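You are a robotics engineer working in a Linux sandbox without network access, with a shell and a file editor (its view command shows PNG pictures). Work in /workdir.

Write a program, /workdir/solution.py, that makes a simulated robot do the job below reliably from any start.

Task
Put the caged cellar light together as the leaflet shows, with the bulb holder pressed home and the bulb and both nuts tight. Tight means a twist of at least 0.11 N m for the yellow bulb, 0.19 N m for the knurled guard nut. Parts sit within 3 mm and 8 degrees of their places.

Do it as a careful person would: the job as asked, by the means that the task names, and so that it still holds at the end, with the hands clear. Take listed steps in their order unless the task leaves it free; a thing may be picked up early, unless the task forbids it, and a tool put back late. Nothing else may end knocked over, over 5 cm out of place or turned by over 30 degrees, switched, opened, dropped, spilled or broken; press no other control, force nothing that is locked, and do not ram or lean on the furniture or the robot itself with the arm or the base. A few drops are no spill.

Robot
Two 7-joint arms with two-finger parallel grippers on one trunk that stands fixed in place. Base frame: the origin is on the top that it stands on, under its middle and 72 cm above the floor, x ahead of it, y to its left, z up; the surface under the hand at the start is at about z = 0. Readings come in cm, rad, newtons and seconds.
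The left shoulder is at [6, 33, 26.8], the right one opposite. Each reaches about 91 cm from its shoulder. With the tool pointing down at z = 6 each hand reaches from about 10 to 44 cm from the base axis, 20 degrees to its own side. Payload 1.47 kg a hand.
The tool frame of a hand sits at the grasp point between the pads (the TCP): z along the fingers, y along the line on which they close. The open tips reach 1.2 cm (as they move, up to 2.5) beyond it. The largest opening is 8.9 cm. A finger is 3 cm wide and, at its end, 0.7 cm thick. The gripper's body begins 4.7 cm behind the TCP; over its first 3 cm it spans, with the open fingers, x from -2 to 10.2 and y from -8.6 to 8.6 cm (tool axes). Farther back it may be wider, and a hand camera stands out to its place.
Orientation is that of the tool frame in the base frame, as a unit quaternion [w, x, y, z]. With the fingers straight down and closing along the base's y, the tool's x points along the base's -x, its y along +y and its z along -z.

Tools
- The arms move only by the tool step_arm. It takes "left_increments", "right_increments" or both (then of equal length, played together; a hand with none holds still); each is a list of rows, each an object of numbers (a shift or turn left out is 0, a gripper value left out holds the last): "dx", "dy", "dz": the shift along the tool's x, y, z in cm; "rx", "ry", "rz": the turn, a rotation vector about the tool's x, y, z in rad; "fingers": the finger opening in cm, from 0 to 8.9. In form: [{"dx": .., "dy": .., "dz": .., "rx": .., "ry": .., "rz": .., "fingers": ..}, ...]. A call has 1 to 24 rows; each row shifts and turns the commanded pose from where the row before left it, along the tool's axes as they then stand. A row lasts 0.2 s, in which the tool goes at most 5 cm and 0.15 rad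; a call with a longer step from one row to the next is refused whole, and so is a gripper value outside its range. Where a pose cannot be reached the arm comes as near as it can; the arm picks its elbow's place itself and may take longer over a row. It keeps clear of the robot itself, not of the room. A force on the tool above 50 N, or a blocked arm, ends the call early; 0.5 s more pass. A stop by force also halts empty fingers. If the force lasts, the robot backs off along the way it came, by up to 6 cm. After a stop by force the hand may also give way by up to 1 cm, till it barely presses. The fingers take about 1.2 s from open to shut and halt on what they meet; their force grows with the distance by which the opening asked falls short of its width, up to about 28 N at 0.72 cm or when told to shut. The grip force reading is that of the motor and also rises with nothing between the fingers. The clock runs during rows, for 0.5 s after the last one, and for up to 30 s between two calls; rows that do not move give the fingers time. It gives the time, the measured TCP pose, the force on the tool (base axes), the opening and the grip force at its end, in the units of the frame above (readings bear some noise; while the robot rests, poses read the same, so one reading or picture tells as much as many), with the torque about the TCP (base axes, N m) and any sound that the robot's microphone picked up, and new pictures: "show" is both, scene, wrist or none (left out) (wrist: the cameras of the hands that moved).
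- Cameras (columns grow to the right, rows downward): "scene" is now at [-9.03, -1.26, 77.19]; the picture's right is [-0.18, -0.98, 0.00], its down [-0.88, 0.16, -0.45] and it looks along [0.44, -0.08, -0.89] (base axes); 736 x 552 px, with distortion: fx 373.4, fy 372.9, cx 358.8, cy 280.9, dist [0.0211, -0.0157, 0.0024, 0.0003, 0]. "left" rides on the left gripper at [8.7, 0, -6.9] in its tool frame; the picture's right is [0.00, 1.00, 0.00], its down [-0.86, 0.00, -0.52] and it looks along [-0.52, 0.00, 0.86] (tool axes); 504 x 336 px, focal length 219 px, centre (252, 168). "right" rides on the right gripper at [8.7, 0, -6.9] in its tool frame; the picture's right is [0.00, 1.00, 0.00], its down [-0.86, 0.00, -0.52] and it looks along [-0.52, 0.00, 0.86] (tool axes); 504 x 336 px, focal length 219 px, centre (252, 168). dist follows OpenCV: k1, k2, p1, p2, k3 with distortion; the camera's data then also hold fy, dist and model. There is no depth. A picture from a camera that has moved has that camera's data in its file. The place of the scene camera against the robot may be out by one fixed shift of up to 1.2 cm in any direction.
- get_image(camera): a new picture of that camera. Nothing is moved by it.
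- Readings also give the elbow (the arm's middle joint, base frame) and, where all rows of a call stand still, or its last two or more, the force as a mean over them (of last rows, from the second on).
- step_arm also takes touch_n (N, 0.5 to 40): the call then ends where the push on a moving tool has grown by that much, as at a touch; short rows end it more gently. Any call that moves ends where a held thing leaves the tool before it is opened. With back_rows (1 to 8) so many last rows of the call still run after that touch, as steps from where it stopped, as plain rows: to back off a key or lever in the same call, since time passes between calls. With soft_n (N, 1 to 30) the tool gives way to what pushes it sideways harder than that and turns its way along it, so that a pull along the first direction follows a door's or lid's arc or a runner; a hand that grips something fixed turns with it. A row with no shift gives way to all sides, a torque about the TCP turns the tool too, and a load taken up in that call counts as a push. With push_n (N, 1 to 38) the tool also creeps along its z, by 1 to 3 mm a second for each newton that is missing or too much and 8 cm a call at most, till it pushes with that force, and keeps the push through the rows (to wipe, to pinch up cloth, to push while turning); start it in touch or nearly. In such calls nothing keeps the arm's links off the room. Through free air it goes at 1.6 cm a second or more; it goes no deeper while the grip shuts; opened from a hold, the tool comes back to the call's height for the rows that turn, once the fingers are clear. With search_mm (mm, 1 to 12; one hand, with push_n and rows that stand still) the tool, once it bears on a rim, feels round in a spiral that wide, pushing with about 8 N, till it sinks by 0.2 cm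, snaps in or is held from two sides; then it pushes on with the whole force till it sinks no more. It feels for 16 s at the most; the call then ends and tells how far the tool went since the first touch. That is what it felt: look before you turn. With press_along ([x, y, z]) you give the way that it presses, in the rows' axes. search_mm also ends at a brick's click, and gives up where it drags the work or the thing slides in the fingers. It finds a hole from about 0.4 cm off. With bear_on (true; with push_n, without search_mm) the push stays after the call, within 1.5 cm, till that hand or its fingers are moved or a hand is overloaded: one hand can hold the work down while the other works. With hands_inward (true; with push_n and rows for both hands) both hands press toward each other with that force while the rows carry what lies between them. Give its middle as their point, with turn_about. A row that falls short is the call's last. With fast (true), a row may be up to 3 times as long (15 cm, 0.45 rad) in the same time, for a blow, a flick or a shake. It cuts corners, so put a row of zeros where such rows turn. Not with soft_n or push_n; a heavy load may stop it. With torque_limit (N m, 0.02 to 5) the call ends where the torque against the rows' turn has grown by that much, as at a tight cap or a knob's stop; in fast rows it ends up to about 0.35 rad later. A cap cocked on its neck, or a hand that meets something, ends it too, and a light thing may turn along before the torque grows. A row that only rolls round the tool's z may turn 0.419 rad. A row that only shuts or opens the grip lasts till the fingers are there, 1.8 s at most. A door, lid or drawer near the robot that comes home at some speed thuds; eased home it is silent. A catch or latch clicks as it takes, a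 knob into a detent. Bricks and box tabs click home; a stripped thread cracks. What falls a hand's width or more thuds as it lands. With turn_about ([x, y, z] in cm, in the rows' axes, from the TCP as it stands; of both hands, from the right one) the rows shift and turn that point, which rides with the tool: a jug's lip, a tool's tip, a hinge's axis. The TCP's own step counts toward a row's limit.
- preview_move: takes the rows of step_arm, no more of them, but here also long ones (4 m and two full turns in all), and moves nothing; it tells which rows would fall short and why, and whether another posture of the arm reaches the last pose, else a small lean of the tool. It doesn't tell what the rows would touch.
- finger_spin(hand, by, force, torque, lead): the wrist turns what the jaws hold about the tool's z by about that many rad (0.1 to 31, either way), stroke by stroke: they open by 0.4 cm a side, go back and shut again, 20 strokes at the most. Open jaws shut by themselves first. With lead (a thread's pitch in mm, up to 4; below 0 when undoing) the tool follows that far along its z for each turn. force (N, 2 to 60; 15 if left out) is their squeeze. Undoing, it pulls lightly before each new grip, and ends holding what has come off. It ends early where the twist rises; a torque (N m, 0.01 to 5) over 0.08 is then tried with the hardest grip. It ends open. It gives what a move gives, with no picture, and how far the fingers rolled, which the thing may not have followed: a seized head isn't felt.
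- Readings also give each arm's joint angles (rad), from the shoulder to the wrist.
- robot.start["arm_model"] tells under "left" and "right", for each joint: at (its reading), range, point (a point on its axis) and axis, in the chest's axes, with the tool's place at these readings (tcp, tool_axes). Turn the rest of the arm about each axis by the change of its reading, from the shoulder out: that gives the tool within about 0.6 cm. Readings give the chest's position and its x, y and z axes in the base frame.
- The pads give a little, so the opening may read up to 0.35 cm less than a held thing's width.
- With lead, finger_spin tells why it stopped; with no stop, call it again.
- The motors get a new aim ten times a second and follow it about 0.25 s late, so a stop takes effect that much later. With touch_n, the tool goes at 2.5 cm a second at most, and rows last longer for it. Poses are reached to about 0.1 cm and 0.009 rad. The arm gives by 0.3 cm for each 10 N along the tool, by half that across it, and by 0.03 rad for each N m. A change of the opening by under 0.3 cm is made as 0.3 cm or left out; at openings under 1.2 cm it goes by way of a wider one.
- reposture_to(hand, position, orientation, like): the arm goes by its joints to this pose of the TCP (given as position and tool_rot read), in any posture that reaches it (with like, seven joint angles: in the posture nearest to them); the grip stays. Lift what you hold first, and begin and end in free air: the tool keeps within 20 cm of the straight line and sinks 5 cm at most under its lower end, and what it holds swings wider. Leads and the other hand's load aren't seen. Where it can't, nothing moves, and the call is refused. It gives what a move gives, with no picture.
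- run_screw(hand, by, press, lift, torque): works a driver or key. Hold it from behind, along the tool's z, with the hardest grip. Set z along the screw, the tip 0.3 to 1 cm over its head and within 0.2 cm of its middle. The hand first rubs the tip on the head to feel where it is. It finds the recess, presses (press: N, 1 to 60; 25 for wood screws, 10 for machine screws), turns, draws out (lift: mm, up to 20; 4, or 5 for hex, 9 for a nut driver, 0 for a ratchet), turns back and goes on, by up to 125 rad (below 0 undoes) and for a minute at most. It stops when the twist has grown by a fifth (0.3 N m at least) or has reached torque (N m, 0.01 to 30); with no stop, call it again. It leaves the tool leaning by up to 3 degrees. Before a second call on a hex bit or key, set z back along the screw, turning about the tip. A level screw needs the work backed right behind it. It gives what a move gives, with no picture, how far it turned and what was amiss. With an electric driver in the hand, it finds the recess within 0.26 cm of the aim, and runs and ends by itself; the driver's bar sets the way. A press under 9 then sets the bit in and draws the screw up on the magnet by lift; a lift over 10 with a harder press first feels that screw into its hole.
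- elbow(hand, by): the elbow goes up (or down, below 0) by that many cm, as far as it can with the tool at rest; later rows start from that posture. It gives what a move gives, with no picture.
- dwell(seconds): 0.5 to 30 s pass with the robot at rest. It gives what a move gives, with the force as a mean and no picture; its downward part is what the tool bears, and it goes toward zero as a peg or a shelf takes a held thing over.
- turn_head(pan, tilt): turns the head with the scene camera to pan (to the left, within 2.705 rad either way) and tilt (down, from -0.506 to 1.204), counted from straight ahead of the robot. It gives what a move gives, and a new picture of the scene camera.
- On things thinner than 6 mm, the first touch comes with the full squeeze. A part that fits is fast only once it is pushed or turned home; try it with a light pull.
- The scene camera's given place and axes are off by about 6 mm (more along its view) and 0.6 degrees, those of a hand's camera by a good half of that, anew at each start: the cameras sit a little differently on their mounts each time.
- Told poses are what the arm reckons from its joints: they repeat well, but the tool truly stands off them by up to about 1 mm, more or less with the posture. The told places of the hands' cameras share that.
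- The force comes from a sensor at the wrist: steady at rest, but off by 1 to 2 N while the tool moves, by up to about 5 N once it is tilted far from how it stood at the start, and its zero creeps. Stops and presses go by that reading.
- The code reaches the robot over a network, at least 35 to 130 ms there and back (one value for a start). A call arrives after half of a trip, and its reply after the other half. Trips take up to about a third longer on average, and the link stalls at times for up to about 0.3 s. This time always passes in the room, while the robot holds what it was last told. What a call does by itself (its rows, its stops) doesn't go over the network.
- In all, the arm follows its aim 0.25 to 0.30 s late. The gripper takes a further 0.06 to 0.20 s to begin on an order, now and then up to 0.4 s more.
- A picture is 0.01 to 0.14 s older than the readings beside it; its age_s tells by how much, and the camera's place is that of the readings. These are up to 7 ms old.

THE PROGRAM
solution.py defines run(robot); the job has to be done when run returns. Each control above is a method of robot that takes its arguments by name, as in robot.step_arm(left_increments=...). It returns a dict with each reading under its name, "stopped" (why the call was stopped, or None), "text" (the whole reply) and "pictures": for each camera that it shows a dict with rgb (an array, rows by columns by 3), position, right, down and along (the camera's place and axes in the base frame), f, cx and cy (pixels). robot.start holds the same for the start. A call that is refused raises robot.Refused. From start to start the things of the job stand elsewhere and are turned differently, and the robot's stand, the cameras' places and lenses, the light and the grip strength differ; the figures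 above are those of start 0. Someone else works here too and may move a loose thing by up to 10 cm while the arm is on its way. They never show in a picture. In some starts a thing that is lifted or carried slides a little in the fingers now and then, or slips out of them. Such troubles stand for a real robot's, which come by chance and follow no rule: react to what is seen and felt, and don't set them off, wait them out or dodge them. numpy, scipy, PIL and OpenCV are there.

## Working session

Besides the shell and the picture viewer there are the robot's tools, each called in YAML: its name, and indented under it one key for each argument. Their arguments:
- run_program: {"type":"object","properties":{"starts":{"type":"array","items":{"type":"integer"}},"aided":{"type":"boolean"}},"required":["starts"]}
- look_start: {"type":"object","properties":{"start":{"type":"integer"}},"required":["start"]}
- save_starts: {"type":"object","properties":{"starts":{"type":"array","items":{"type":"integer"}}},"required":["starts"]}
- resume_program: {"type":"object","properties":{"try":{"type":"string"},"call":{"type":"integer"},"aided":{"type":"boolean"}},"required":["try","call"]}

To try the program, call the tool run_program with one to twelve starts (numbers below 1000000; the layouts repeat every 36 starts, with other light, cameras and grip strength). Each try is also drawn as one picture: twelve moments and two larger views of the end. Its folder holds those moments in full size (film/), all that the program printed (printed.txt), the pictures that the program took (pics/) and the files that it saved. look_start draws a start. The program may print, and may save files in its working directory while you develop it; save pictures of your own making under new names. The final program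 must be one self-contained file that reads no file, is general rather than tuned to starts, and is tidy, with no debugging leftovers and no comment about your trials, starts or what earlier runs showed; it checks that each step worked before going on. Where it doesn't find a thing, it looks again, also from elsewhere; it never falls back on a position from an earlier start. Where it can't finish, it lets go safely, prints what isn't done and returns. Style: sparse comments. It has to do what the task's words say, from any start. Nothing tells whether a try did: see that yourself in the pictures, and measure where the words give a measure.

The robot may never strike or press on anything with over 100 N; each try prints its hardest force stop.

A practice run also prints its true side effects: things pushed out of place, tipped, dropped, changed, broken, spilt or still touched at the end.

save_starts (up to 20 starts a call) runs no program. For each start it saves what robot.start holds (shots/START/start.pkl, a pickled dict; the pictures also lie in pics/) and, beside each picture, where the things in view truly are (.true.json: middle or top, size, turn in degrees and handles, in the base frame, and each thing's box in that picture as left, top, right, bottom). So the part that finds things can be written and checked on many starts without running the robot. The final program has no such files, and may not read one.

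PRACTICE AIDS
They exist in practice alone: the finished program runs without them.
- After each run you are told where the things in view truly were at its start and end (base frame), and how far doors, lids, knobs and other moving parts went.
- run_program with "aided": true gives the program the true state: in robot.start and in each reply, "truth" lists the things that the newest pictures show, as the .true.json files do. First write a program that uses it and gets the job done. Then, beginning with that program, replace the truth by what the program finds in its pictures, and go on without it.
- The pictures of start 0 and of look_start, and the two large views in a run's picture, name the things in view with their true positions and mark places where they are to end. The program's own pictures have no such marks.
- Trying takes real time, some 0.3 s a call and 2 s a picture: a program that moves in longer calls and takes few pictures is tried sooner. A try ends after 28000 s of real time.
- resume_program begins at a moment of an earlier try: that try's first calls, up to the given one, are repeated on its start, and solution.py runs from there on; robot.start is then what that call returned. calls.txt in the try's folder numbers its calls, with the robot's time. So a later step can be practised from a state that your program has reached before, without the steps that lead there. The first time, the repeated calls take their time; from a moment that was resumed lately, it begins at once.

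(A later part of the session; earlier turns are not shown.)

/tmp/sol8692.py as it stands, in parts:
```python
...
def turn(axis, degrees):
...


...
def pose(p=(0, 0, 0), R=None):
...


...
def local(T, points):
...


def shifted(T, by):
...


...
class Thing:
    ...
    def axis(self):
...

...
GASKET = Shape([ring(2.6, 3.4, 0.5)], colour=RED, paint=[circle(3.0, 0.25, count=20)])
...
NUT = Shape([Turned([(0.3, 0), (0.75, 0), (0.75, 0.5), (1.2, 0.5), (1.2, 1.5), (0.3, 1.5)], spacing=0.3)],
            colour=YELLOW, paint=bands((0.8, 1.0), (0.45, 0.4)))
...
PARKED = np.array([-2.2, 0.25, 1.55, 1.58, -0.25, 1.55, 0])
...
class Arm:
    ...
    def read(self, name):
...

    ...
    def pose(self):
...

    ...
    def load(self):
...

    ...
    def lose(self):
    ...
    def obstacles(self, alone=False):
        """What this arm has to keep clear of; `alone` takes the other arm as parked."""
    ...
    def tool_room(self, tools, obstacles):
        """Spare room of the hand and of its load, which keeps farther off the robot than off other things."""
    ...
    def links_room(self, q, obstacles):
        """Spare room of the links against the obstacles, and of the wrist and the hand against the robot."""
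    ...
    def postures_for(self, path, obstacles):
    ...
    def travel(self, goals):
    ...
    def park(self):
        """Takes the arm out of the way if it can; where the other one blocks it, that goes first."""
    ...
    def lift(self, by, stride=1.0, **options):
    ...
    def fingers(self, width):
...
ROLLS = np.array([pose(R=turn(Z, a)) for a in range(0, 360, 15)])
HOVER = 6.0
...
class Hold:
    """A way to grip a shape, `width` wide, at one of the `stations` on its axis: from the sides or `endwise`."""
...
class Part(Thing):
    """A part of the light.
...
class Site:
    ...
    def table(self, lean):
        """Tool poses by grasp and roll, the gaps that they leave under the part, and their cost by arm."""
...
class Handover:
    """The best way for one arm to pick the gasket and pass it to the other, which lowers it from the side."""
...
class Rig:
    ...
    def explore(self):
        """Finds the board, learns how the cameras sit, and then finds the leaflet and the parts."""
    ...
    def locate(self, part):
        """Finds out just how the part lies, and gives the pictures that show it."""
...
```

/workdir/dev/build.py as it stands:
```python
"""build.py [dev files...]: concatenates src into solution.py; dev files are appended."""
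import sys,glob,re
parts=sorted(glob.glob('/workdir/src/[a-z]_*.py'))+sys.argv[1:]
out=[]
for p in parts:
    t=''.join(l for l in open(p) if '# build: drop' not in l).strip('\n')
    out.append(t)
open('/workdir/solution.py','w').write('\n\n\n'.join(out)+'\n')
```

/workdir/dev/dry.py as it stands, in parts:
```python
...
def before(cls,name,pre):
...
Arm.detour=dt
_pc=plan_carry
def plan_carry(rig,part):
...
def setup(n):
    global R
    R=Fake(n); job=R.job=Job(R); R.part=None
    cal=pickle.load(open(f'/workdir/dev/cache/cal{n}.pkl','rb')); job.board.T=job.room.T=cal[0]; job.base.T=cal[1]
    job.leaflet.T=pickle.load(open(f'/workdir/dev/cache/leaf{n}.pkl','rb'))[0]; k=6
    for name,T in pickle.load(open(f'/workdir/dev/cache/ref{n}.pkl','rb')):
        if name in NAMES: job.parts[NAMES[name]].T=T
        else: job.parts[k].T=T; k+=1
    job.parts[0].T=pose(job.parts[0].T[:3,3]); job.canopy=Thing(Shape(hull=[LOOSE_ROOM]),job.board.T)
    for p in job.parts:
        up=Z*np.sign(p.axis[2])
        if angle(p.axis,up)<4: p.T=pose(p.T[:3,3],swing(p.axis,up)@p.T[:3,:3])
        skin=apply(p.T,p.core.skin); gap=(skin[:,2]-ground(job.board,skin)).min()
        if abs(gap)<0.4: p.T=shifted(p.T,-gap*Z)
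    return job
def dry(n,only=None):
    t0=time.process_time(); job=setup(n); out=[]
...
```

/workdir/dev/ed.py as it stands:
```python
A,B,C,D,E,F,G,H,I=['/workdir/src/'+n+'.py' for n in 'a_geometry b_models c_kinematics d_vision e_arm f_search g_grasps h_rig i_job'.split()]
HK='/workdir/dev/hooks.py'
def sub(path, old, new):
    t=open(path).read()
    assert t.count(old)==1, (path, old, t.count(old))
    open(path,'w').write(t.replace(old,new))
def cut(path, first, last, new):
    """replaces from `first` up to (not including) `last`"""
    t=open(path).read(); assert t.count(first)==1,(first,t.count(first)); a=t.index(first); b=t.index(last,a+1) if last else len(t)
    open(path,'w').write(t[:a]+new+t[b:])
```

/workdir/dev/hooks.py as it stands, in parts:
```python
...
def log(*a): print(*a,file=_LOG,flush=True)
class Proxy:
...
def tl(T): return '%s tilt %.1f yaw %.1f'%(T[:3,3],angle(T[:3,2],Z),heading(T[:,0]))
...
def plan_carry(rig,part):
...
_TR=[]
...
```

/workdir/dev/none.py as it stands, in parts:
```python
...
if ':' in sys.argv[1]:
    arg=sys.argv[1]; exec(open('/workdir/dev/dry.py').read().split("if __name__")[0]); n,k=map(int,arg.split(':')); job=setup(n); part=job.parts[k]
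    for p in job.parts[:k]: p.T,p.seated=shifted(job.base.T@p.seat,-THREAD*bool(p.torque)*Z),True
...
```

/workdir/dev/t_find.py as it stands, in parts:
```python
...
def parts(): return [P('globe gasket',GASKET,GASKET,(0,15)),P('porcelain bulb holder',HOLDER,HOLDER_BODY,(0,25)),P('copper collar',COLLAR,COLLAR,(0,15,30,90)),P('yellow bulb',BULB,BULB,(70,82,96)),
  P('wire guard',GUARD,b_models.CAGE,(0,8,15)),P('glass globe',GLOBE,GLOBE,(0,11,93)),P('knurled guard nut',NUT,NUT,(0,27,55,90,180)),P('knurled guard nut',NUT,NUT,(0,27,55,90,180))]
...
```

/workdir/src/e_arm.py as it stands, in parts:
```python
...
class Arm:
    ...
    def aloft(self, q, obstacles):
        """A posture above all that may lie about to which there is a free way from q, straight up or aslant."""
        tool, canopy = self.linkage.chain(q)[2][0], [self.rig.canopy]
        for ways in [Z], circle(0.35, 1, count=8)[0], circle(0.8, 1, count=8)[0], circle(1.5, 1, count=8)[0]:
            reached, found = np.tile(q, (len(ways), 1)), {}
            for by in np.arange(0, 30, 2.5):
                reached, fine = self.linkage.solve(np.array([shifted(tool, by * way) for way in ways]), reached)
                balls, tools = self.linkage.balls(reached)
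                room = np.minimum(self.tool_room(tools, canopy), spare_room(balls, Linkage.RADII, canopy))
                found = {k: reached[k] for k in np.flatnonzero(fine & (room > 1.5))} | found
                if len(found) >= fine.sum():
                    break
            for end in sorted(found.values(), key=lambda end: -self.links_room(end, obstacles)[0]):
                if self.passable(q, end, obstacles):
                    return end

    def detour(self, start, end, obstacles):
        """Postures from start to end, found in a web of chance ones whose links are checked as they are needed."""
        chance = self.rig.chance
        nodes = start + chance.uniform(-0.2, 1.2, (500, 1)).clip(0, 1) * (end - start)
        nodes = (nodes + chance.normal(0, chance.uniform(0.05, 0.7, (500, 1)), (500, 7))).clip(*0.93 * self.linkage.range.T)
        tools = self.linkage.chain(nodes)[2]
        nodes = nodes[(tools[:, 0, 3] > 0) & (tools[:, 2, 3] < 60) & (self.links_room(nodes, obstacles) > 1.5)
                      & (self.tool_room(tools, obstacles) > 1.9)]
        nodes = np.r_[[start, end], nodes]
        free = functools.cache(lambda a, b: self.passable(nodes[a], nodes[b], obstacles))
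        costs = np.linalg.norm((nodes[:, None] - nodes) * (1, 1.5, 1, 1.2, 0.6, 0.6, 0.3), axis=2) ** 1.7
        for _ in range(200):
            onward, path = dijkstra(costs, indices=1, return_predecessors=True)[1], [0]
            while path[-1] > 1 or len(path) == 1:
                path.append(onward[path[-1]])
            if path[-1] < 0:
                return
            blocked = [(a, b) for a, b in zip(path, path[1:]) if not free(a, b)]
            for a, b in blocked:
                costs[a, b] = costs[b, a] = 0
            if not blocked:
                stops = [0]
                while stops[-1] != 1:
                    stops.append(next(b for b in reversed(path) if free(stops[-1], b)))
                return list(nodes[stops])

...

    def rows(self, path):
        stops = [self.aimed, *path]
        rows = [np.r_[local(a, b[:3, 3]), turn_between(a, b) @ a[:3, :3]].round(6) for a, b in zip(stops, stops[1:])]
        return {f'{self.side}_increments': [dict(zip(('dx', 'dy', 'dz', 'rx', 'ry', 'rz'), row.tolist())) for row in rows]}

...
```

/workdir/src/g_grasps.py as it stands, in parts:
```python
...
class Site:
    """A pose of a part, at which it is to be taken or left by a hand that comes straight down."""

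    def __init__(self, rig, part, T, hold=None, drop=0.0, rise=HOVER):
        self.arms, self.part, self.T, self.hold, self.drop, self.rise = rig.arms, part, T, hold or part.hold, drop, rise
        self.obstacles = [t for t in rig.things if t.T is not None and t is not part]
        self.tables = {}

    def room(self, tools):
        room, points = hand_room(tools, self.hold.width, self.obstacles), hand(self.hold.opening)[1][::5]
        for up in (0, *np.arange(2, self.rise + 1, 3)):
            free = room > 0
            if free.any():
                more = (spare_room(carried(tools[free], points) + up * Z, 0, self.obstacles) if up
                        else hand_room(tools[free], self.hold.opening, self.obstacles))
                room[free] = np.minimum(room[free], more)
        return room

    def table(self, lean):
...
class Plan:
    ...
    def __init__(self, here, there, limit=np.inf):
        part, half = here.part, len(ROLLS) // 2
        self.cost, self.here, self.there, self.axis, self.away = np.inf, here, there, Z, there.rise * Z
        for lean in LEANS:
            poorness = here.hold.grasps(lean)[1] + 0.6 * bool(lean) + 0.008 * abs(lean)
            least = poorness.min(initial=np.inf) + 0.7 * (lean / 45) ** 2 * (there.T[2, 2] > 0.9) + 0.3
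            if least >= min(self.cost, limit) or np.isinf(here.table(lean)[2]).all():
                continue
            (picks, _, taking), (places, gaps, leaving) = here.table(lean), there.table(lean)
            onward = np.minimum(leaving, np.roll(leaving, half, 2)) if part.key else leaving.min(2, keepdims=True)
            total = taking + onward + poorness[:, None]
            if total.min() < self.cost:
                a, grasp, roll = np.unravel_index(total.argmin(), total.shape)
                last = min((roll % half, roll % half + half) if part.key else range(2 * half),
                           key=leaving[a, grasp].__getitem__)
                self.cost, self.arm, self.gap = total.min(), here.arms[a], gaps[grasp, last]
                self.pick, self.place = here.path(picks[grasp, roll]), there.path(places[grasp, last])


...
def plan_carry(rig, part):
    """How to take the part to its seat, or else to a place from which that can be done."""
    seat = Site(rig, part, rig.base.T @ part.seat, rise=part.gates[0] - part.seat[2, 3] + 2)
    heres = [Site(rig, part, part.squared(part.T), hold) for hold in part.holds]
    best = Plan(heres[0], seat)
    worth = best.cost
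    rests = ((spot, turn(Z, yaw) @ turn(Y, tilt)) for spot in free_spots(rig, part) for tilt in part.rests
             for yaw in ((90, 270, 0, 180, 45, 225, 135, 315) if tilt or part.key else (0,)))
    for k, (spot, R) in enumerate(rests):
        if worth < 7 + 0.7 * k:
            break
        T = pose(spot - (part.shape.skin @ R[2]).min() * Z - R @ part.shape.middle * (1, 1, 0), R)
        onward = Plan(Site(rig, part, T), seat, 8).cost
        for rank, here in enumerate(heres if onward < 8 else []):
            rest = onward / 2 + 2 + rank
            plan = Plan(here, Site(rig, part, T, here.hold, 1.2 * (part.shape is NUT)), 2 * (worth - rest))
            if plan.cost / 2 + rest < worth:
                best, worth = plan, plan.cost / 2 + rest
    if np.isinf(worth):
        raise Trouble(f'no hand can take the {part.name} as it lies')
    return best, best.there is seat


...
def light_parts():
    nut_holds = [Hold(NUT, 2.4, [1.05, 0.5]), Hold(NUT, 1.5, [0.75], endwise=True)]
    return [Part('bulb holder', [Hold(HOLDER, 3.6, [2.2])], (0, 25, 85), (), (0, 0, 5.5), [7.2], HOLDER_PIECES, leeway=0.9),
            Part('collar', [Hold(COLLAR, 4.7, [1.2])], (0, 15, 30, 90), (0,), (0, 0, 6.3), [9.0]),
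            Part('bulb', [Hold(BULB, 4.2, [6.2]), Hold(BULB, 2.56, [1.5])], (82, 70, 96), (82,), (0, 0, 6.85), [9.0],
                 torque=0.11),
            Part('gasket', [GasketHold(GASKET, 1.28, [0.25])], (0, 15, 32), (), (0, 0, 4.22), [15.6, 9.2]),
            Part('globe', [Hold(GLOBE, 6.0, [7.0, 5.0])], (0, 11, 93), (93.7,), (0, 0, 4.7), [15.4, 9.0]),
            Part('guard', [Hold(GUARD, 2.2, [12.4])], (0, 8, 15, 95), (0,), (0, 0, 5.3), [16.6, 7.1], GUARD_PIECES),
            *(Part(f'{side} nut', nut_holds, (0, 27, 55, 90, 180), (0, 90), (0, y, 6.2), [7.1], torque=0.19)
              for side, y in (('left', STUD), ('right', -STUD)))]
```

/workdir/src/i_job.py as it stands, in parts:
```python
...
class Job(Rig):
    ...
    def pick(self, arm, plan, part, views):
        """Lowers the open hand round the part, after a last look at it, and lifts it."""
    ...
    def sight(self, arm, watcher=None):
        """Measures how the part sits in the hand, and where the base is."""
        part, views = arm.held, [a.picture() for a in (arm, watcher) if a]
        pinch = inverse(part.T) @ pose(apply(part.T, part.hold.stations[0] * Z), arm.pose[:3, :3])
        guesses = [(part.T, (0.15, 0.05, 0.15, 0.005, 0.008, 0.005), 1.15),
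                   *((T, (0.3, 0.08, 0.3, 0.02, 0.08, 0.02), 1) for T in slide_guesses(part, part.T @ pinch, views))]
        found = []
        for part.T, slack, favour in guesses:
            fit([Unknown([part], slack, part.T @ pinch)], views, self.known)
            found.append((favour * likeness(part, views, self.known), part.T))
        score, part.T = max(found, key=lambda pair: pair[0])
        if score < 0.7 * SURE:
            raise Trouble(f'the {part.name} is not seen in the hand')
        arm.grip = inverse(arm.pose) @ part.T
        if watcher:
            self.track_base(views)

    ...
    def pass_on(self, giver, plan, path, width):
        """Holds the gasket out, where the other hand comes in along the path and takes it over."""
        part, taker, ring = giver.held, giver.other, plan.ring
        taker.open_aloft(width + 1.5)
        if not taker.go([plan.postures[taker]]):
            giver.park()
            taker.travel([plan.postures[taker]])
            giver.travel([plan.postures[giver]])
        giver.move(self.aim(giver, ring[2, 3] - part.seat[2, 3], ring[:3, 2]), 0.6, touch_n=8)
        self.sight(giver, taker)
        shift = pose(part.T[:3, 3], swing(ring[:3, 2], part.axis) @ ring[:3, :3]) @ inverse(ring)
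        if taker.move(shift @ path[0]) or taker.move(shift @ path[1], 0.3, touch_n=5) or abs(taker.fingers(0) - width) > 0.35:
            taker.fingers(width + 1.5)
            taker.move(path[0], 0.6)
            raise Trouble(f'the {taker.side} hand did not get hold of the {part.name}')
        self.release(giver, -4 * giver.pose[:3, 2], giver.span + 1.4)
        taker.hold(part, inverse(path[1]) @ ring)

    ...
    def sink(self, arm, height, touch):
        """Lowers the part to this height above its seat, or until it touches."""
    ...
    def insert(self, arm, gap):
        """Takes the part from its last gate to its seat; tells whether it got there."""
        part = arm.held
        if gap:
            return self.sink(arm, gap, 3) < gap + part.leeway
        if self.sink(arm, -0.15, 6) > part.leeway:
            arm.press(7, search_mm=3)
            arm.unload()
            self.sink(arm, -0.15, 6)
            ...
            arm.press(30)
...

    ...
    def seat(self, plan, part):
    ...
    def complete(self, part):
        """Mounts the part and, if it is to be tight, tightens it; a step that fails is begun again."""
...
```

```bash
cd /workdir; cat > /tmp/e1.py <<'E'
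exec(open('/workdir/dev/ed.py').read())
sub(E,"""                found = {k: reached[k] for k in np.flatnonzero(fine & (room > 1.5))} | found
""","""                free = fine & (room > 1.5)
                if free.any():
                    free[free] = self.tool_room(tools[free], obstacles) > 0.2
                found = {k: reached[k] for k in np.flatnonzero(free)} | found
""")
sub(E,"""        nodes = nodes[(tools[:, 0, 3] > 0) & (tools[:, 2, 3] < 60) & (self.links_room(nodes, obstacles) > 1.5)
                      & (self.tool_room(tools, obstacles) > 1.9)]
""","""        inside = (tools[:, 0, 3] > 0) & (tools[:, 2, 3] < 60)
        if self.held:
            inside &= np.abs(local(self.rig.board.T, tools[:, :3, 3])[:, 1]) < 30
        nodes = nodes[inside & (self.links_room(nodes, obstacles) > 1.5) & (self.tool_room(tools, obstacles) > 1.9)]
""")
sub(E,"""    def rows(self, path):
""","""    def step_aside(self):
        \"\"\"Draws the hand up and toward its own side, so that what it holds stays over the table.\"\"\"
        aside = shifted(self.pose, (3, 18 * np.sign(self.linkage.shoulder[1]), 8))
        self.travel(self.postures_for([aside], self.obstacles()))

    def rows(self, path):
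""")
sub(I,"            giver.park()\n","            giver.step_aside()\n")
sub(I,"""        guesses = [(part.T, (0.15, 0.05, 0.15, 0.005, 0.008, 0.005), 1.15),
""","""        shift = 0.06 if part.shape is NUT else 0.15
        guesses = [(part.T, (shift, 0.05, shift, 0.005, 0.008, 0.005), 1.15),
""")
sub(I,"        if self.sink(arm, -0.15, 6) > part.leeway:\n","        if self.sink(arm, -0.15, 6) > (0.1 if part.shape is NUT else part.leeway):\n")
sub(G,"""    \"\"\"A pose of a part, at which it is to be taken or left by a hand that comes straight down.\"\"\"

    def __init__(self, rig, part, T, hold=None, drop=0.0, rise=HOVER):
        self.arms, self.part, self.T, self.hold, self.drop, self.rise = rig.arms, part, T, hold or part.hold, drop, rise
        self.obstacles = [t for t in rig.things if t.T is not None and t is not part]
        self.tables = {}
""","""    \"\"\"A pose of a part, at which it is to be taken or left by a hand that comes straight down.

    Unless the site is `keyed`, the part may be left there turned anyhow about its axis.
    \"\"\"

    def __init__(self, rig, part, T, hold=None, drop=0.0, rise=HOVER, keyed=False):
        self.arms, self.part, self.T, self.hold, self.drop, self.rise = rig.arms, part, T, hold or part.hold, drop, rise
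        self.obstacles = [t for t in rig.things if t.T is not None and t is not part]
        self.keyed, self.tables = keyed, {}
""")
sub(G,"        part, half = here.part, len(ROLLS) // 2\n","        half = len(ROLLS) // 2\n")
sub(G,"np.roll(leaving, half, 2)) if part.key else","np.roll(leaving, half, 2)) if there.keyed else")
sub(G,"roll % half + half) if part.key else","roll % half + half) if there.keyed else")
sub(G,"self.arms, self.part, self.T, self.hold, self.drop, self.rise = rig.arms, part, T,","self.arms, self.T, self.hold, self.drop, self.rise = rig.arms, T,")
sub(G,"rise=part.gates[0] - part.seat[2, 3] + 2)\n","rise=part.gates[0] - part.seat[2, 3] + 2, keyed=bool(part.key))\n")
sub(G,"if tilt or part.key else (0,)))","if tilt else (0,)))")
sub(G,"""    return [Part('bulb holder', [Hold(HOLDER, 3.6, [2.2])], (0, 25, 85), (), (0, 0, 5.5), [7.2], HOLDER_PIECES, leeway=0.9),
""","""    return [Part('bulb holder', [Hold(HOLDER, 3.6, [2.2]), Hold(HOLDER, 4.3, [0.4])], (0, 27, 99, 180), (99,), (0, 0, 5.5),
                 [7.2], HOLDER_PIECES, leeway=0.9),
""")
E
python /tmp/e1.py; grep -n "\.part\b" src/*.py dev/hooks.py; export OMP_NUM_THREADS=1 OPENBLAS_NUM_THREADS=1; cat dev/replan.py; python dev/replan.py runs/046_start5/dump_plan_75.pkl
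```

```text
import sys,time; sys.path.insert(0,'/workdir/dev')
from undump import *
for f in sys.argv[1:]:
    job,d=undump(f); part=job.parts[d['part']]; t=time.process_time()
    try:
        p,final=plan_carry(job,part); print(f,part.name,p.arm.side,'cost %.1f gap %.1f'%(p.cost,p.gap),'tilts %.0f %.0f'%(angle(-p.pick[1][:3,2],Z),angle(-p.place[1][:3,2],Z)),final,part.holds.index(p.here.hold),p.there.T[:3,3],'%.0fs'%(time.process_time()-t))
    except Trouble as e: print(f,e,'%.0fs'%(time.process_time()-t))
runs/046_start5/dump_plan_75.pkl bulb holder right cost 2.8 gap 0.0 tilts 8 9 False 1 [11.66 16.88  2.24] 2s
```

```bash
cd /workdir; export OMP_NUM_THREADS=1 OPENBLAS_NUM_THREADS=1; python - <<'E'
exec(open('/workdir/dev/ed.py').read())
P='/workdir/dev/dry.py'
sub(P,"    return job\ndef dry","""    seed=int(os.environ.get('SEED',0))
    if seed:
        job.chance=r=np.random.default_rng(seed+n); job.base.T=job.base.T@pose(np.r_[r.uniform(-.4,.4,2),0],turn(Z,-3))
    return job
def dry""")
sub(P,"_pc=plan_carry","before(Arm,'step_aside',lambda s:s.rig.robot.notes.append('ASIDE'))\n_pc=plan_carry")
E
cat > /tmp/c.py <<'E'
exec(open('/workdir/dev/dry.py').read().split("if __name__")[0])
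job=setup(21); d=pickle.load(open('/workdir/runs/046_start21/snap_bulb.pkl','rb'))
for t,T in zip(job.things,d['things']): t.T=T
for p,v in zip(job.parts,d['parts']): p.T,_,p.seated,p.done=v
job.parts[3].T=pose((26.26,13.72,2.0))
for a,q in zip(job.arms,([0.6,0,0,2,0,1.5,0.5],PARKED)): pass
R.part=job.parts[3]; job.complete(job.parts[3]); print(R.notes)
E
python /tmp/c.py; time python dev/dry.py 15:4 22:4 21:3
```

```text
['detX', 'noroutel1(1s)', 'det3', 'low', 'w28,46,91', 'detX', 'norouter1(1s)', 'detX', 'norouter0(1s)', 'det4']
15 gl[r60/29 c4.2 det1 low det2 w31,44,110 11s] t64 n36 p13 cpu11
22 gl[r38/38 c6.3->0 det2 l26/71 c4.2 w26,36,104 15s] t119 n68 p18 cpu15
21 ga[detX*3 noroutel1(1s) det4 low w28,46,91 norouter1(1s) norouter0(1s) det3 6s] t91 n53 p16 cpu7
real	0m33.548s
user	0m30.949s
sys	0m2.639s
```

```bash
cd /workdir; cat > dev/drops.py <<'E'
LIMIT=4
def let_fall(job,arm,why):
    part=arm.held; log('DROP',part.name,why,tl(part.T))
    try: arm.fingers(arm.span+1.2); arm.lift(2.5); arm.fingers(0)
    except Trouble: pass
    if arm.held:
        try: arm.lose()
        except Trouble: pass
def run(robot):
    p=Proxy(robot); job=Job(p); rng=np.random.default_rng(int(1e4*abs(robot.start['left_position'][0]+robot.start['right_position'][1]*7))+int(_tm.time())); out=[]
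    Job.tighten=lambda s,part:None
    try:
        job.explore()
        for part in job.parts:
            job.failures=0
            try:
                for k in range(3):
                    views=job.locate(part)
                    if part.shape is GASKET: plan=Handover(job,part); arm=plan.giver
                    else: plan=plan_carry(job,part)[0]; arm=plan.arm
                    try: job.pick(arm,plan,part,views)
                    except Trouble: continue
                    arm.lift(rng.uniform(-3,4)); let_fall(job,arm,'lift'); break
            except Trouble as e: out.append('pre %s: %s'%(part.name,e))
        log('PHASE 2')
        for part in job.parts:
            job.failures=0
            try: job.complete(part); out.append(part.name[:2]+str(job.failures))
            except (Trouble,Abort) as e:
                out.append('FAIL %s: %s'%(part.name,_TR[-1])); break
        for part in job.loose:
            job.failures=0
            try:
                job.locate(part); Handover(job,part) if part.shape is GASKET else plan_carry(job,part); out.append('plan '+part.name[:2])
            except Trouble as e: out.append('NOPLAN %s: %s'%(part.name,e))
    except Exception: log(_tb.format_exc()); print('EXC',_tb.format_exc()[-200:])
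    print('calls',p.n,out)
E
python dev/build.py dev/hooks.py dev/drops.py
```

```text
(no output)
```

```bash
cd /workdir; export OMP_NUM_THREADS=1 OPENBLAS_NUM_THREADS=1; cat > /tmp/d.py <<'E'
exec(open('/workdir/dev/dry.py').read().split("if __name__")[0])
_po=Job.pass_on
def po(s,giver,plan,path,width):
    t=giver.other; t.go=lambda goals:(t.__dict__.pop('go'),None)[1]
    _po(s,giver,plan,path,width)
Job.pass_on=po
for n in range(36): dry(n,[3])
E
SEED=100 nohup nice python /tmp/d.py > /tmp/aside.txt 2>&1 &
echo started
```

```text
started
```

run_program:
  starts: [16,18,19,20,26,27,28,29]

```text
start 16: the program ran to its end; ended at 1719 s after 878 calls; force stops 0; side effects: cl bulb on the floor; picture: runs/047_start16/film.png
truly, at the start (base frame, cm): copper collar middle [14.1, -1.5, 1.4], turned 175.0 degrees; globe gasket middle [21.2, 18.8, 2.3], turned -90.0 degrees; glass globe middle [39.9, -4.4, 6.2], turned -150.0 degrees; wire guard middle [38.1, 12.9, 7.5], turned 41.0 degrees; porcelain bulb holder middle [31.2, -21.0, 4.2], turned -90.0 degrees; yellow bulb middle [16.5, -35.0, 2.8], turned -132.0 degrees; knurled guard nut middle [18.9, -18.3, 2.0], turned 119.0 degrees; knurled guard nut middle [40.9, -29.7, 0.8], turned 67.0 degrees; cellar light leaflet middle [57.6, -7.0, 13.3], turned -91.0 degrees; light base middle [26.8, -6.0, 3.9], turned -90.0 degrees; light parts board middle [26.2, -6.0, 1.6], turned -90.0 degrees; barrel holder middle [39.0, 36.3, 4.0], turned -90.0 degrees; projector lamp middle [29.8, 36.3, 4.6], turned -90.0 degrees; knurled hood nut middle [21.5, 35.0, 1.8], turned -90.0 degrees
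truly, at the end (base frame, cm): copper collar middle [26.3, -6.1, 7.1], turned 49.0 degrees; globe gasket middle [21.5, 18.3, 2.3], turned -89.0 degrees; glass globe middle [40.1, -3.7, 5.6], turned -149.0 degrees; wire guard middle [39.7, 12.6, 7.3], turned 44.0 degrees; porcelain bulb holder middle [26.2, -6.0, 6.5], turned -90.0 degrees; knurled guard nut middle [19.0, -18.3, 2.0], turned 128.0 degrees; knurled guard nut middle [41.8, -26.0, 0.8], turned -103.0 degrees; light parts board middle [26.2, -6.0, 1.6], turned -90.0 degrees; cellar light leaflet middle [57.6, -7.0, 13.3], turned -91.0 degrees; light base middle [26.8, -6.1, 3.9], turned -90.0 degrees; projector leaflet middle [58.4, 64.0, 13.3], turned -90.0 degrees; projector base middle [24.3, 66.7, 5.9], turned -90.0 degrees; lens barrel middle [39.7, 44.6, 3.6], turned -90.0 degrees; slide carrier middle [32.0, 44.3, 3.3], turned 0.0 degrees; fan wheel middle [26.5, 45.3, 2.2], turned -90.0 degrees
calls 878 ['bu0', 'co0', 'FAIL bulb: the bulb is not to be found', 'NOPLAN bulb: the bulb is not to be found', 'plan ga', 'plan gl', 'plan gu', 'plan le', 'plan ri']

start 18: the program ran to its end; ended at 1689 s after 875 calls; force stops 0; side effects: cl bulb on the floor; picture: runs/047_start18/film.png
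truly, at the start (base frame, cm): copper collar middle [19.4, -11.6, 1.5], turned -148.0 degrees; globe gasket middle [26.2, 13.8, 2.3], turned -90.0 degrees; glass globe middle [12.2, -1.4, 3.1], turned 82.0 degrees; wire guard middle [40.8, 9.7, 7.7], turned -133.0 degrees; porcelain bulb holder middle [36.2, -26.0, 4.2], turned -90.0 degrees; yellow bulb middle [42.8, -40.1, 2.3], turned -46.0 degrees; knurled guard nut middle [22.0, -28.9, 2.0], turned -109.0 degrees; knurled guard nut middle [17.4, -21.6, 0.8], turned 163.0 degrees; light base middle [31.8, -11.0, 3.9], turned -90.0 degrees; light parts board middle [31.2, -11.0, 1.6], turned -90.0 degrees; cellar light leaflet middle [61.6, -18.5, 13.3], turned -89.0 degrees
truly, at the end (base frame, cm): copper collar middle [31.3, -10.9, 7.1], turned -66.0 degrees; globe gasket middle [25.7, 13.4, 2.3], turned -89.0 degrees; glass globe middle [13.4, -5.7, 3.1], turned 76.0 degrees; wire guard middle [32.2, 7.6, 7.7], turned -147.0 degrees; porcelain bulb holder middle [31.2, -10.8, 6.5], turned -92.0 degrees; knurled guard nut middle [21.9, -29.3, 2.0], turned -112.0 degrees; knurled guard nut middle [17.4, -22.1, 0.8], turned 161.0 degrees; light parts board middle [31.3, -11.1, 1.6], turned -90.0 degrees; light base middle [31.8, -10.9, 3.9], turned -92.0 degrees; lamp hood middle [42.5, 85.5, 5.0], turned -90.0 degrees; projector base middle [29.3, 61.8, 5.9], turned -90.0 degrees; brass-framed lens middle [29.5, 82.3, 3.7], turned -90.0 degrees; cellar light leaflet middle [61.6, -18.5, 13.3], turned -89.0 degrees; steel-framed lens middle [29.5, 85.4, 3.7], turned -90.0 degrees; projector leaflet middle [63.3, 59.0, 13.3], turned -90.0 degrees; colour slide middle [29.5, 88.5, 3.7], turned -90.0 degrees
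calls 875 ['bu0', 'co0', 'FAIL bulb: the bulb is not to be found', 'NOPLAN bulb: the bulb is not to be found', 'plan ga', 'plan gl', 'plan gu', 'plan le', 'plan ri']

start 19: the program ran to its end; ended at 1519 s after 881 calls; force stops 0; side effects: none; picture: runs/047_start19/film.png
truly, at the start (base frame, cm): copper collar middle [19.8, 2.6, 1.6], turned -72.0 degrees; globe gasket middle [26.2, 13.8, 2.3], turned -90.0 degrees; glass globe middle [17.1, -14.7, 6.1], turned 156.0 degrees; wire guard middle [44.6, 14.6, 7.2], turned 66.0 degrees; porcelain bulb holder middle [36.2, -26.0, 4.2], turned -90.0 degrees; yellow bulb middle [47.5, -10.6, 1.8], turned 75.0 degrees; knurled guard nut middle [16.5, -28.2, 0.8], turned -87.0 degrees; knurled guard nut middle [42.6, -41.8, 1.2], turned -118.0 degrees; cellar light leaflet middle [62.5, -5.1, 13.3], turned -91.0 degrees; light base middle [31.8, -11.0, 3.9], turned -90.0 degrees; light parts board middle [31.2, -11.0, 1.6], turned -90.0 degrees; barrel holder middle [44.0, 31.3, 4.0], turned -90.0 degrees
truly, at the end (base frame, cm): copper collar middle [31.1, -10.8, 7.1], turned -35.0 degrees; globe gasket middle [31.0, -10.8, 4.5], turned -44.0 degrees; glass globe middle [31.0, -10.8, 10.4], turned -162.0 degrees; wire guard middle [31.1, -10.8, 11.9], turned 90.0 degrees; porcelain bulb holder middle [31.1, -10.8, 6.5], turned -90.0 degrees; yellow bulb middle [31.1, -10.8, 11.0], turned 103.0 degrees; knurled guard nut middle [31.1, -3.6, 7.0], turned -170.0 degrees; knurled guard nut middle [31.1, -18.0, 7.0], turned -120.0 degrees; light base middle [31.7, -10.8, 3.9], turned -90.0 degrees; light parts board middle [31.3, -10.9, 1.6], turned -90.0 degrees; cellar light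 leaflet middle [62.5, -5.1, 13.3], turned -91.0 degrees; lamp hood middle [42.5, 85.5, 5.0], turned -90.0 degrees; projector base middle [29.3, 61.7, 5.9], turned -90.0 degrees; steel-framed lens middle [29.5, 85.4, 3.7], turned -90.0 degrees; projector leaflet middle [63.4, 59.0, 13.3], turned -90.0 degrees; colour slide middle [29.5, 88.5, 3.7], turned -90.0 degrees
calls 881 ['bu0', 'co0', 'bu0', 'ga0', 'gl0', 'gu0', 'le0', 'ri0']

start 20: the program ran to its end; ended at 1465 s after 873 calls; force stops 0; side effects: none; picture: runs/047_start20/film.png
truly, at the start (base frame, cm): copper collar middle [19.8, -31.7, 1.5], turned -14.0 degrees; globe gasket middle [26.2, 13.8, 2.3], turned -90.0 degrees; glass globe middle [17.4, -4.0, 5.6], turned -42.0 degrees; wire guard middle [37.2, 14.6, 7.7], turned 82.0 degrees; porcelain bulb holder middle [36.2, -26.0, 4.2], turned -90.0 degrees; yellow bulb middle [43.3, -3.5, 2.3], turned 12.0 degrees; knurled guard nut middle [45.1, -14.4, 0.8], turned 95.0 degrees; knurled guard nut middle [21.9, -14.6, 2.0], turned 126.0 degrees; light base middle [31.8, -11.0, 3.9], turned -90.0 degrees; light parts board middle [31.2, -11.0, 1.6], turned -90.0 degrees; cellar light leaflet middle [61.2, -14.5, 13.3], turned -93.0 degrees
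truly, at the end (base frame, cm): copper collar middle [30.8, -11.0, 7.1], turned 160.0 degrees; globe gasket middle [30.8, -11.1, 4.5], turned -12.0 degrees; glass globe middle [30.8, -11.0, 10.4], turned -40.0 degrees; wire guard middle [30.7, -11.1, 11.9], turned 88.0 degrees; porcelain bulb holder middle [30.8, -11.0, 6.5], turned -92.0 degrees; yellow bulb middle [30.8, -11.0, 11.0], turned 125.0 degrees; knurled guard nut middle [30.6, -18.2, 7.0], turned -73.0 degrees; knurled guard nut middle [31.0, -3.8, 7.0], turned 43.0 degrees; light base middle [31.4, -11.0, 3.9], turned -92.0 degrees; light parts board middle [31.1, -11.4, 1.6], turned -90.0 degrees; cellar light leaflet middle [61.2, -14.5, 13.3], turned -93.0 degrees; lamp hood middle [42.5, 85.5, 5.0], turned -90.0 degrees; projector base middle [29.3, 61.8, 5.9], turned -90.0 degrees; projector leaflet middle [63.3, 59.0, 13.3], turned -90.0 degrees
calls 873 ['bu0', 'co1', 'bu0', 'ga0', 'gl0', 'gu0', 'le0', 'ri0']

start 26: the program ran to its end; ended at 1425 s after 844 calls; force stops 0; side effects: none; picture: runs/047_start26/film.png
truly, at the start (base frame, cm): copper collar middle [39.3, -5.0, 0.8], turned 161.0 degrees; globe gasket middle [21.2, 18.8, 2.3], turned -90.0 degrees; glass globe middle [11.7, 12.0, 5.6], turned 98.0 degrees; wire guard middle [33.2, 18.3, 7.7], turned 89.0 degrees; porcelain bulb holder middle [31.2, -21.0, 4.2], turned -90.0 degrees; yellow bulb middle [39.8, -28.0, 1.7], turned 81.0 degrees; knurled guard nut middle [15.1, -11.2, 1.0], turned -54.0 degrees; knurled guard nut middle [21.1, -21.6, 2.0], turned 31.0 degrees; light base middle [26.8, -6.0, 3.9], turned -90.0 degrees; cellar light leaflet middle [56.4, -1.2, 13.3], turned -85.0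 degrees; light parts board middle [26.2, -6.0, 1.6], turned -90.0 degrees
truly, at the end (base frame, cm): copper collar middle [26.3, -6.1, 7.1], turned 113.0 degrees; globe gasket middle [26.3, -6.3, 4.5], turned 96.0 degrees; glass globe middle [26.2, -6.2, 10.4], turned 21.0 degrees; wire guard middle [26.3, -6.2, 11.9], turned 90.0 degrees; porcelain bulb holder middle [26.3, -6.2, 6.5], turned -90.0 degrees; yellow bulb middle [26.3, -6.2, 11.0], turned -98.0 degrees; knurled guard nut middle [26.3, -13.4, 7.0], turned -81.0 degrees; knurled guard nut middle [26.3, 1.0, 7.0], turned 55.0 degrees; light base middle [26.9, -6.2, 3.9], turned -90.0 degrees; light parts board middle [26.2, -6.0, 1.6], turned -90.0 degrees; cellar light leaflet middle [56.4, -1.2, 13.3], turned -85.0 degrees; projector leaflet middle [58.3, 64.0, 13.3], turned -90.0 degrees; projector base middle [24.3, 66.8, 5.9], turned -90.0 degrees; lamp hood middle [37.5, 90.5, 5.0], turned -90.0 degrees; lens barrel middle [39.7, 44.7, 3.6], turned -90.0 degrees; slide carrier middle [32.0, 44.3, 3.3], turned 0.0 degrees
calls 844 ['bu0', 'co0', 'bu0', 'ga0', 'gl1', 'gu0', 'le0', 'ri1']

start 27: the program ran to its end; ended at 1591 s after 882 calls; force stops 0; side effects: none; picture: runs/047_start27/film.png
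truly, at the start (base frame, cm): copper collar middle [21.3, -15.2, 2.0], turned -60.0 degrees; globe gasket middle [26.2, 3.8, 2.3], turned -90.0 degrees; glass globe middle [17.1, -5.5, 6.1], turned 164.0 degrees; wire guard middle [38.1, 5.8, 7.7], turned -90.0 degrees; porcelain bulb holder middle [36.2, -36.0, 4.2], turned -90.0 degrees; knurled guard nut middle [17.5, -24.4, 0.8], turned -179.0 degrees; knurled guard nut middle [23.2, -50.8, 2.0], turned 38.0 degrees; cellar light leaflet middle [55.4, -30.7, 13.3], turned -89.0 degrees; light base middle [31.8, -21.0, 3.9], turned -90.0 degrees; projector lamp middle [34.8, 21.3, 4.6], turned -90.0 degrees; light parts board middle [31.2, -21.0, 1.6], turned -90.0 degrees; barrel holder middle [44.0, 21.3, 4.0], turned -90.0 degrees; knurled hood nut middle [26.5, 20.0, 1.8], turned -90.0 degrees
truly, at the end (base frame, cm): copper collar middle [31.1, -20.4, 7.1], turned -18.0 degrees; globe gasket middle [31.1, -20.3, 4.5], turned -8.0 degrees; glass globe middle [31.1, -20.2, 10.4], turned -26.0 degrees; wire guard middle [31.0, -20.3, 11.9], turned -90.0 degrees; porcelain bulb holder middle [31.1, -20.4, 6.5], turned -90.0 degrees; yellow bulb middle [31.1, -20.4, 11.0], turned -94.0 degrees; knurled guard nut middle [31.1, -13.2, 7.0], turned -166.0 degrees; knurled guard nut middle [31.1, -27.6, 7.0], turned 140.0 degrees; light base middle [31.7, -20.4, 3.9], turned -90.0 degrees; light parts board middle [31.1, -20.8, 1.6], turned -90.0 degrees; cellar light leaflet middle [55.4, -30.7, 13.3], turned -89.0 degrees; lamp hood middle [42.5, 75.5, 5.0], turned -90.0 degrees; projector base middle [29.3, 51.7, 5.9], turned -90.0 degrees; projector leaflet middle [63.4, 49.0, 13.3], turned -90.0 degrees
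calls 882 ['bu0', 'co0', 'bu0', 'ga0', 'gl2', 'gu0', 'le0', 'ri0']

start 28: the program ran to its end; ended at 1552 s after 854 calls; force stops 0; side effects: none; picture: runs/047_start28/film.png
truly, at the start (base frame, cm): copper collar middle [39.8, -17.9, 0.8], turned -156.0 degrees; globe gasket middle [21.2, 18.8, 2.3], turned -90.0 degrees; glass globe middle [7.7, 7.8, 3.1], turned -88.0 degrees; wire guard middle [38.2, 16.2, 7.4], turned 96.0 degrees; porcelain bulb holder middle [31.2, -21.0, 4.2], turned -90.0 degrees; yellow bulb middle [14.4, -24.5, 2.3], turned -177.0 degrees; knurled guard nut middle [40.6, -24.4, 0.8], turned 7.0 degrees; knurled guard nut middle [22.1, -38.3, 0.8], turned 26.0 degrees; cellar light leaflet middle [56.7, -7.5, 13.3], turned -86.0 degrees; light base middle [26.8, -6.0, 3.9], turned -90.0 degrees; light parts board middle [26.2, -6.0, 1.6], turned -90.0 degrees; barrel holder middle [39.0, 36.3, 4.0], turned -90.0 degrees
truly, at the end (base frame, cm): copper collar middle [26.3, -5.5, 7.1], turned 171.0 degrees; globe gasket middle [26.2, -5.6, 4.5], turned -32.0 degrees; glass globe middle [26.2, -5.7, 10.4], turned -72.0 degrees; wire guard middle [26.2, -5.7, 11.9], turned 89.0 degrees; porcelain bulb holder middle [26.3, -5.6, 6.5], turned -90.0 degrees; yellow bulb middle [26.3, -5.6, 11.0], turned -94.0 degrees; knurled guard nut middle [26.3, 1.6, 7.0], turned -13.0 degrees; knurled guard nut middle [26.3, -12.8, 7.0], turned -76.0 degrees; light base middle [26.9, -5.6, 3.9], turned -90.0 degrees; light parts board middle [26.2, -6.0, 1.6], turned -90.0 degrees; cellar light leaflet middle [56.7, -7.5, 13.3], turned -86.0 degrees; projector leaflet middle [58.3, 64.0, 13.3], turned -90.0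 degrees; projector base middle [24.3, 66.8, 5.9], turned -90.0 degrees; lamp hood middle [37.5, 90.5, 5.0], turned -90.0 degrees; lens barrel middle [39.7, 44.7, 3.6], turned -90.0 degrees; slide carrier middle [32.0, 44.3, 3.3], turned 0.0 degrees
calls 854 ['bu0', 'co0', 'bu0', 'ga0', 'gl0', 'gu0', 'le0', 'ri0']

start 29: the program ran to its end; ended at 1509 s after 860 calls; force stops 0; side effects: none; picture: runs/047_start29/film.png
truly, at the start (base frame, cm): copper collar middle [45.6, -28.9, 0.8], turned 19.0 degrees; globe gasket middle [26.2, 13.8, 2.3], turned -90.0 degrees; glass globe middle [12.2, -11.0, 3.1], turned -80.0 degrees; wire guard middle [37.3, 11.6, 7.7], turned -104.0 degrees; porcelain bulb holder middle [36.2, -26.0, 4.2], turned -90.0 degrees; yellow bulb middle [51.5, -9.2, 1.8], turned 160.0 degrees; knurled guard nut middle [44.7, -21.7, 0.8], turned -98.0 degrees; cellar light leaflet middle [63.4, -10.5, 13.3], turned -89.0 degrees; light base middle [31.8, -11.0, 3.9], turned -90.0 degrees; light parts board middle [31.2, -11.0, 1.6], turned -90.0 degrees; barrel holder middle [44.0, 31.3, 4.0], turned -90.0 degrees; projector lamp middle [34.8, 31.3, 4.6], turned -90.0 degrees
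truly, at the end (base frame, cm): copper collar middle [31.3, -11.1, 7.1], turned 56.0 degrees; globe gasket middle [31.2, -11.1, 4.5], turned 1.0 degrees; glass globe middle [31.3, -11.2, 10.4], turned -85.0 degrees; wire guard middle [31.4, -11.2, 11.9], turned -88.0 degrees; porcelain bulb holder middle [31.2, -11.1, 6.5], turned -87.0 degrees; yellow bulb middle [31.2, -11.1, 11.0], turned 166.0 degrees; knurled guard nut middle [31.6, -18.4, 7.0], turned 118.0 degrees; knurled guard nut middle [30.9, -4.0, 7.0], turned -131.0 degrees; light base middle [31.8, -11.1, 3.9], turned -87.0 degrees; light parts board middle [31.3, -11.1, 1.6], turned -90.0 degrees; cellar light leaflet middle [63.7, -10.4, 13.3], turned -89.0 degrees; lamp hood middle [42.5, 85.5, 5.0], turned -90.0 degrees; projector base middle [29.3, 61.8, 5.9], turned -90.0 degrees; steel-framed lens middle [29.5, 85.4, 3.7], turned -90.0 degrees; projector leaflet middle [63.3, 59.0, 13.3], turned -90.0 degrees; colour slide middle [29.5, 88.5, 3.7], turned -90.0 degrees
calls 860 ['bu0', 'co0', 'bu2', 'ga0', 'gl0', 'gu0', 'le0', 'ri0']
```

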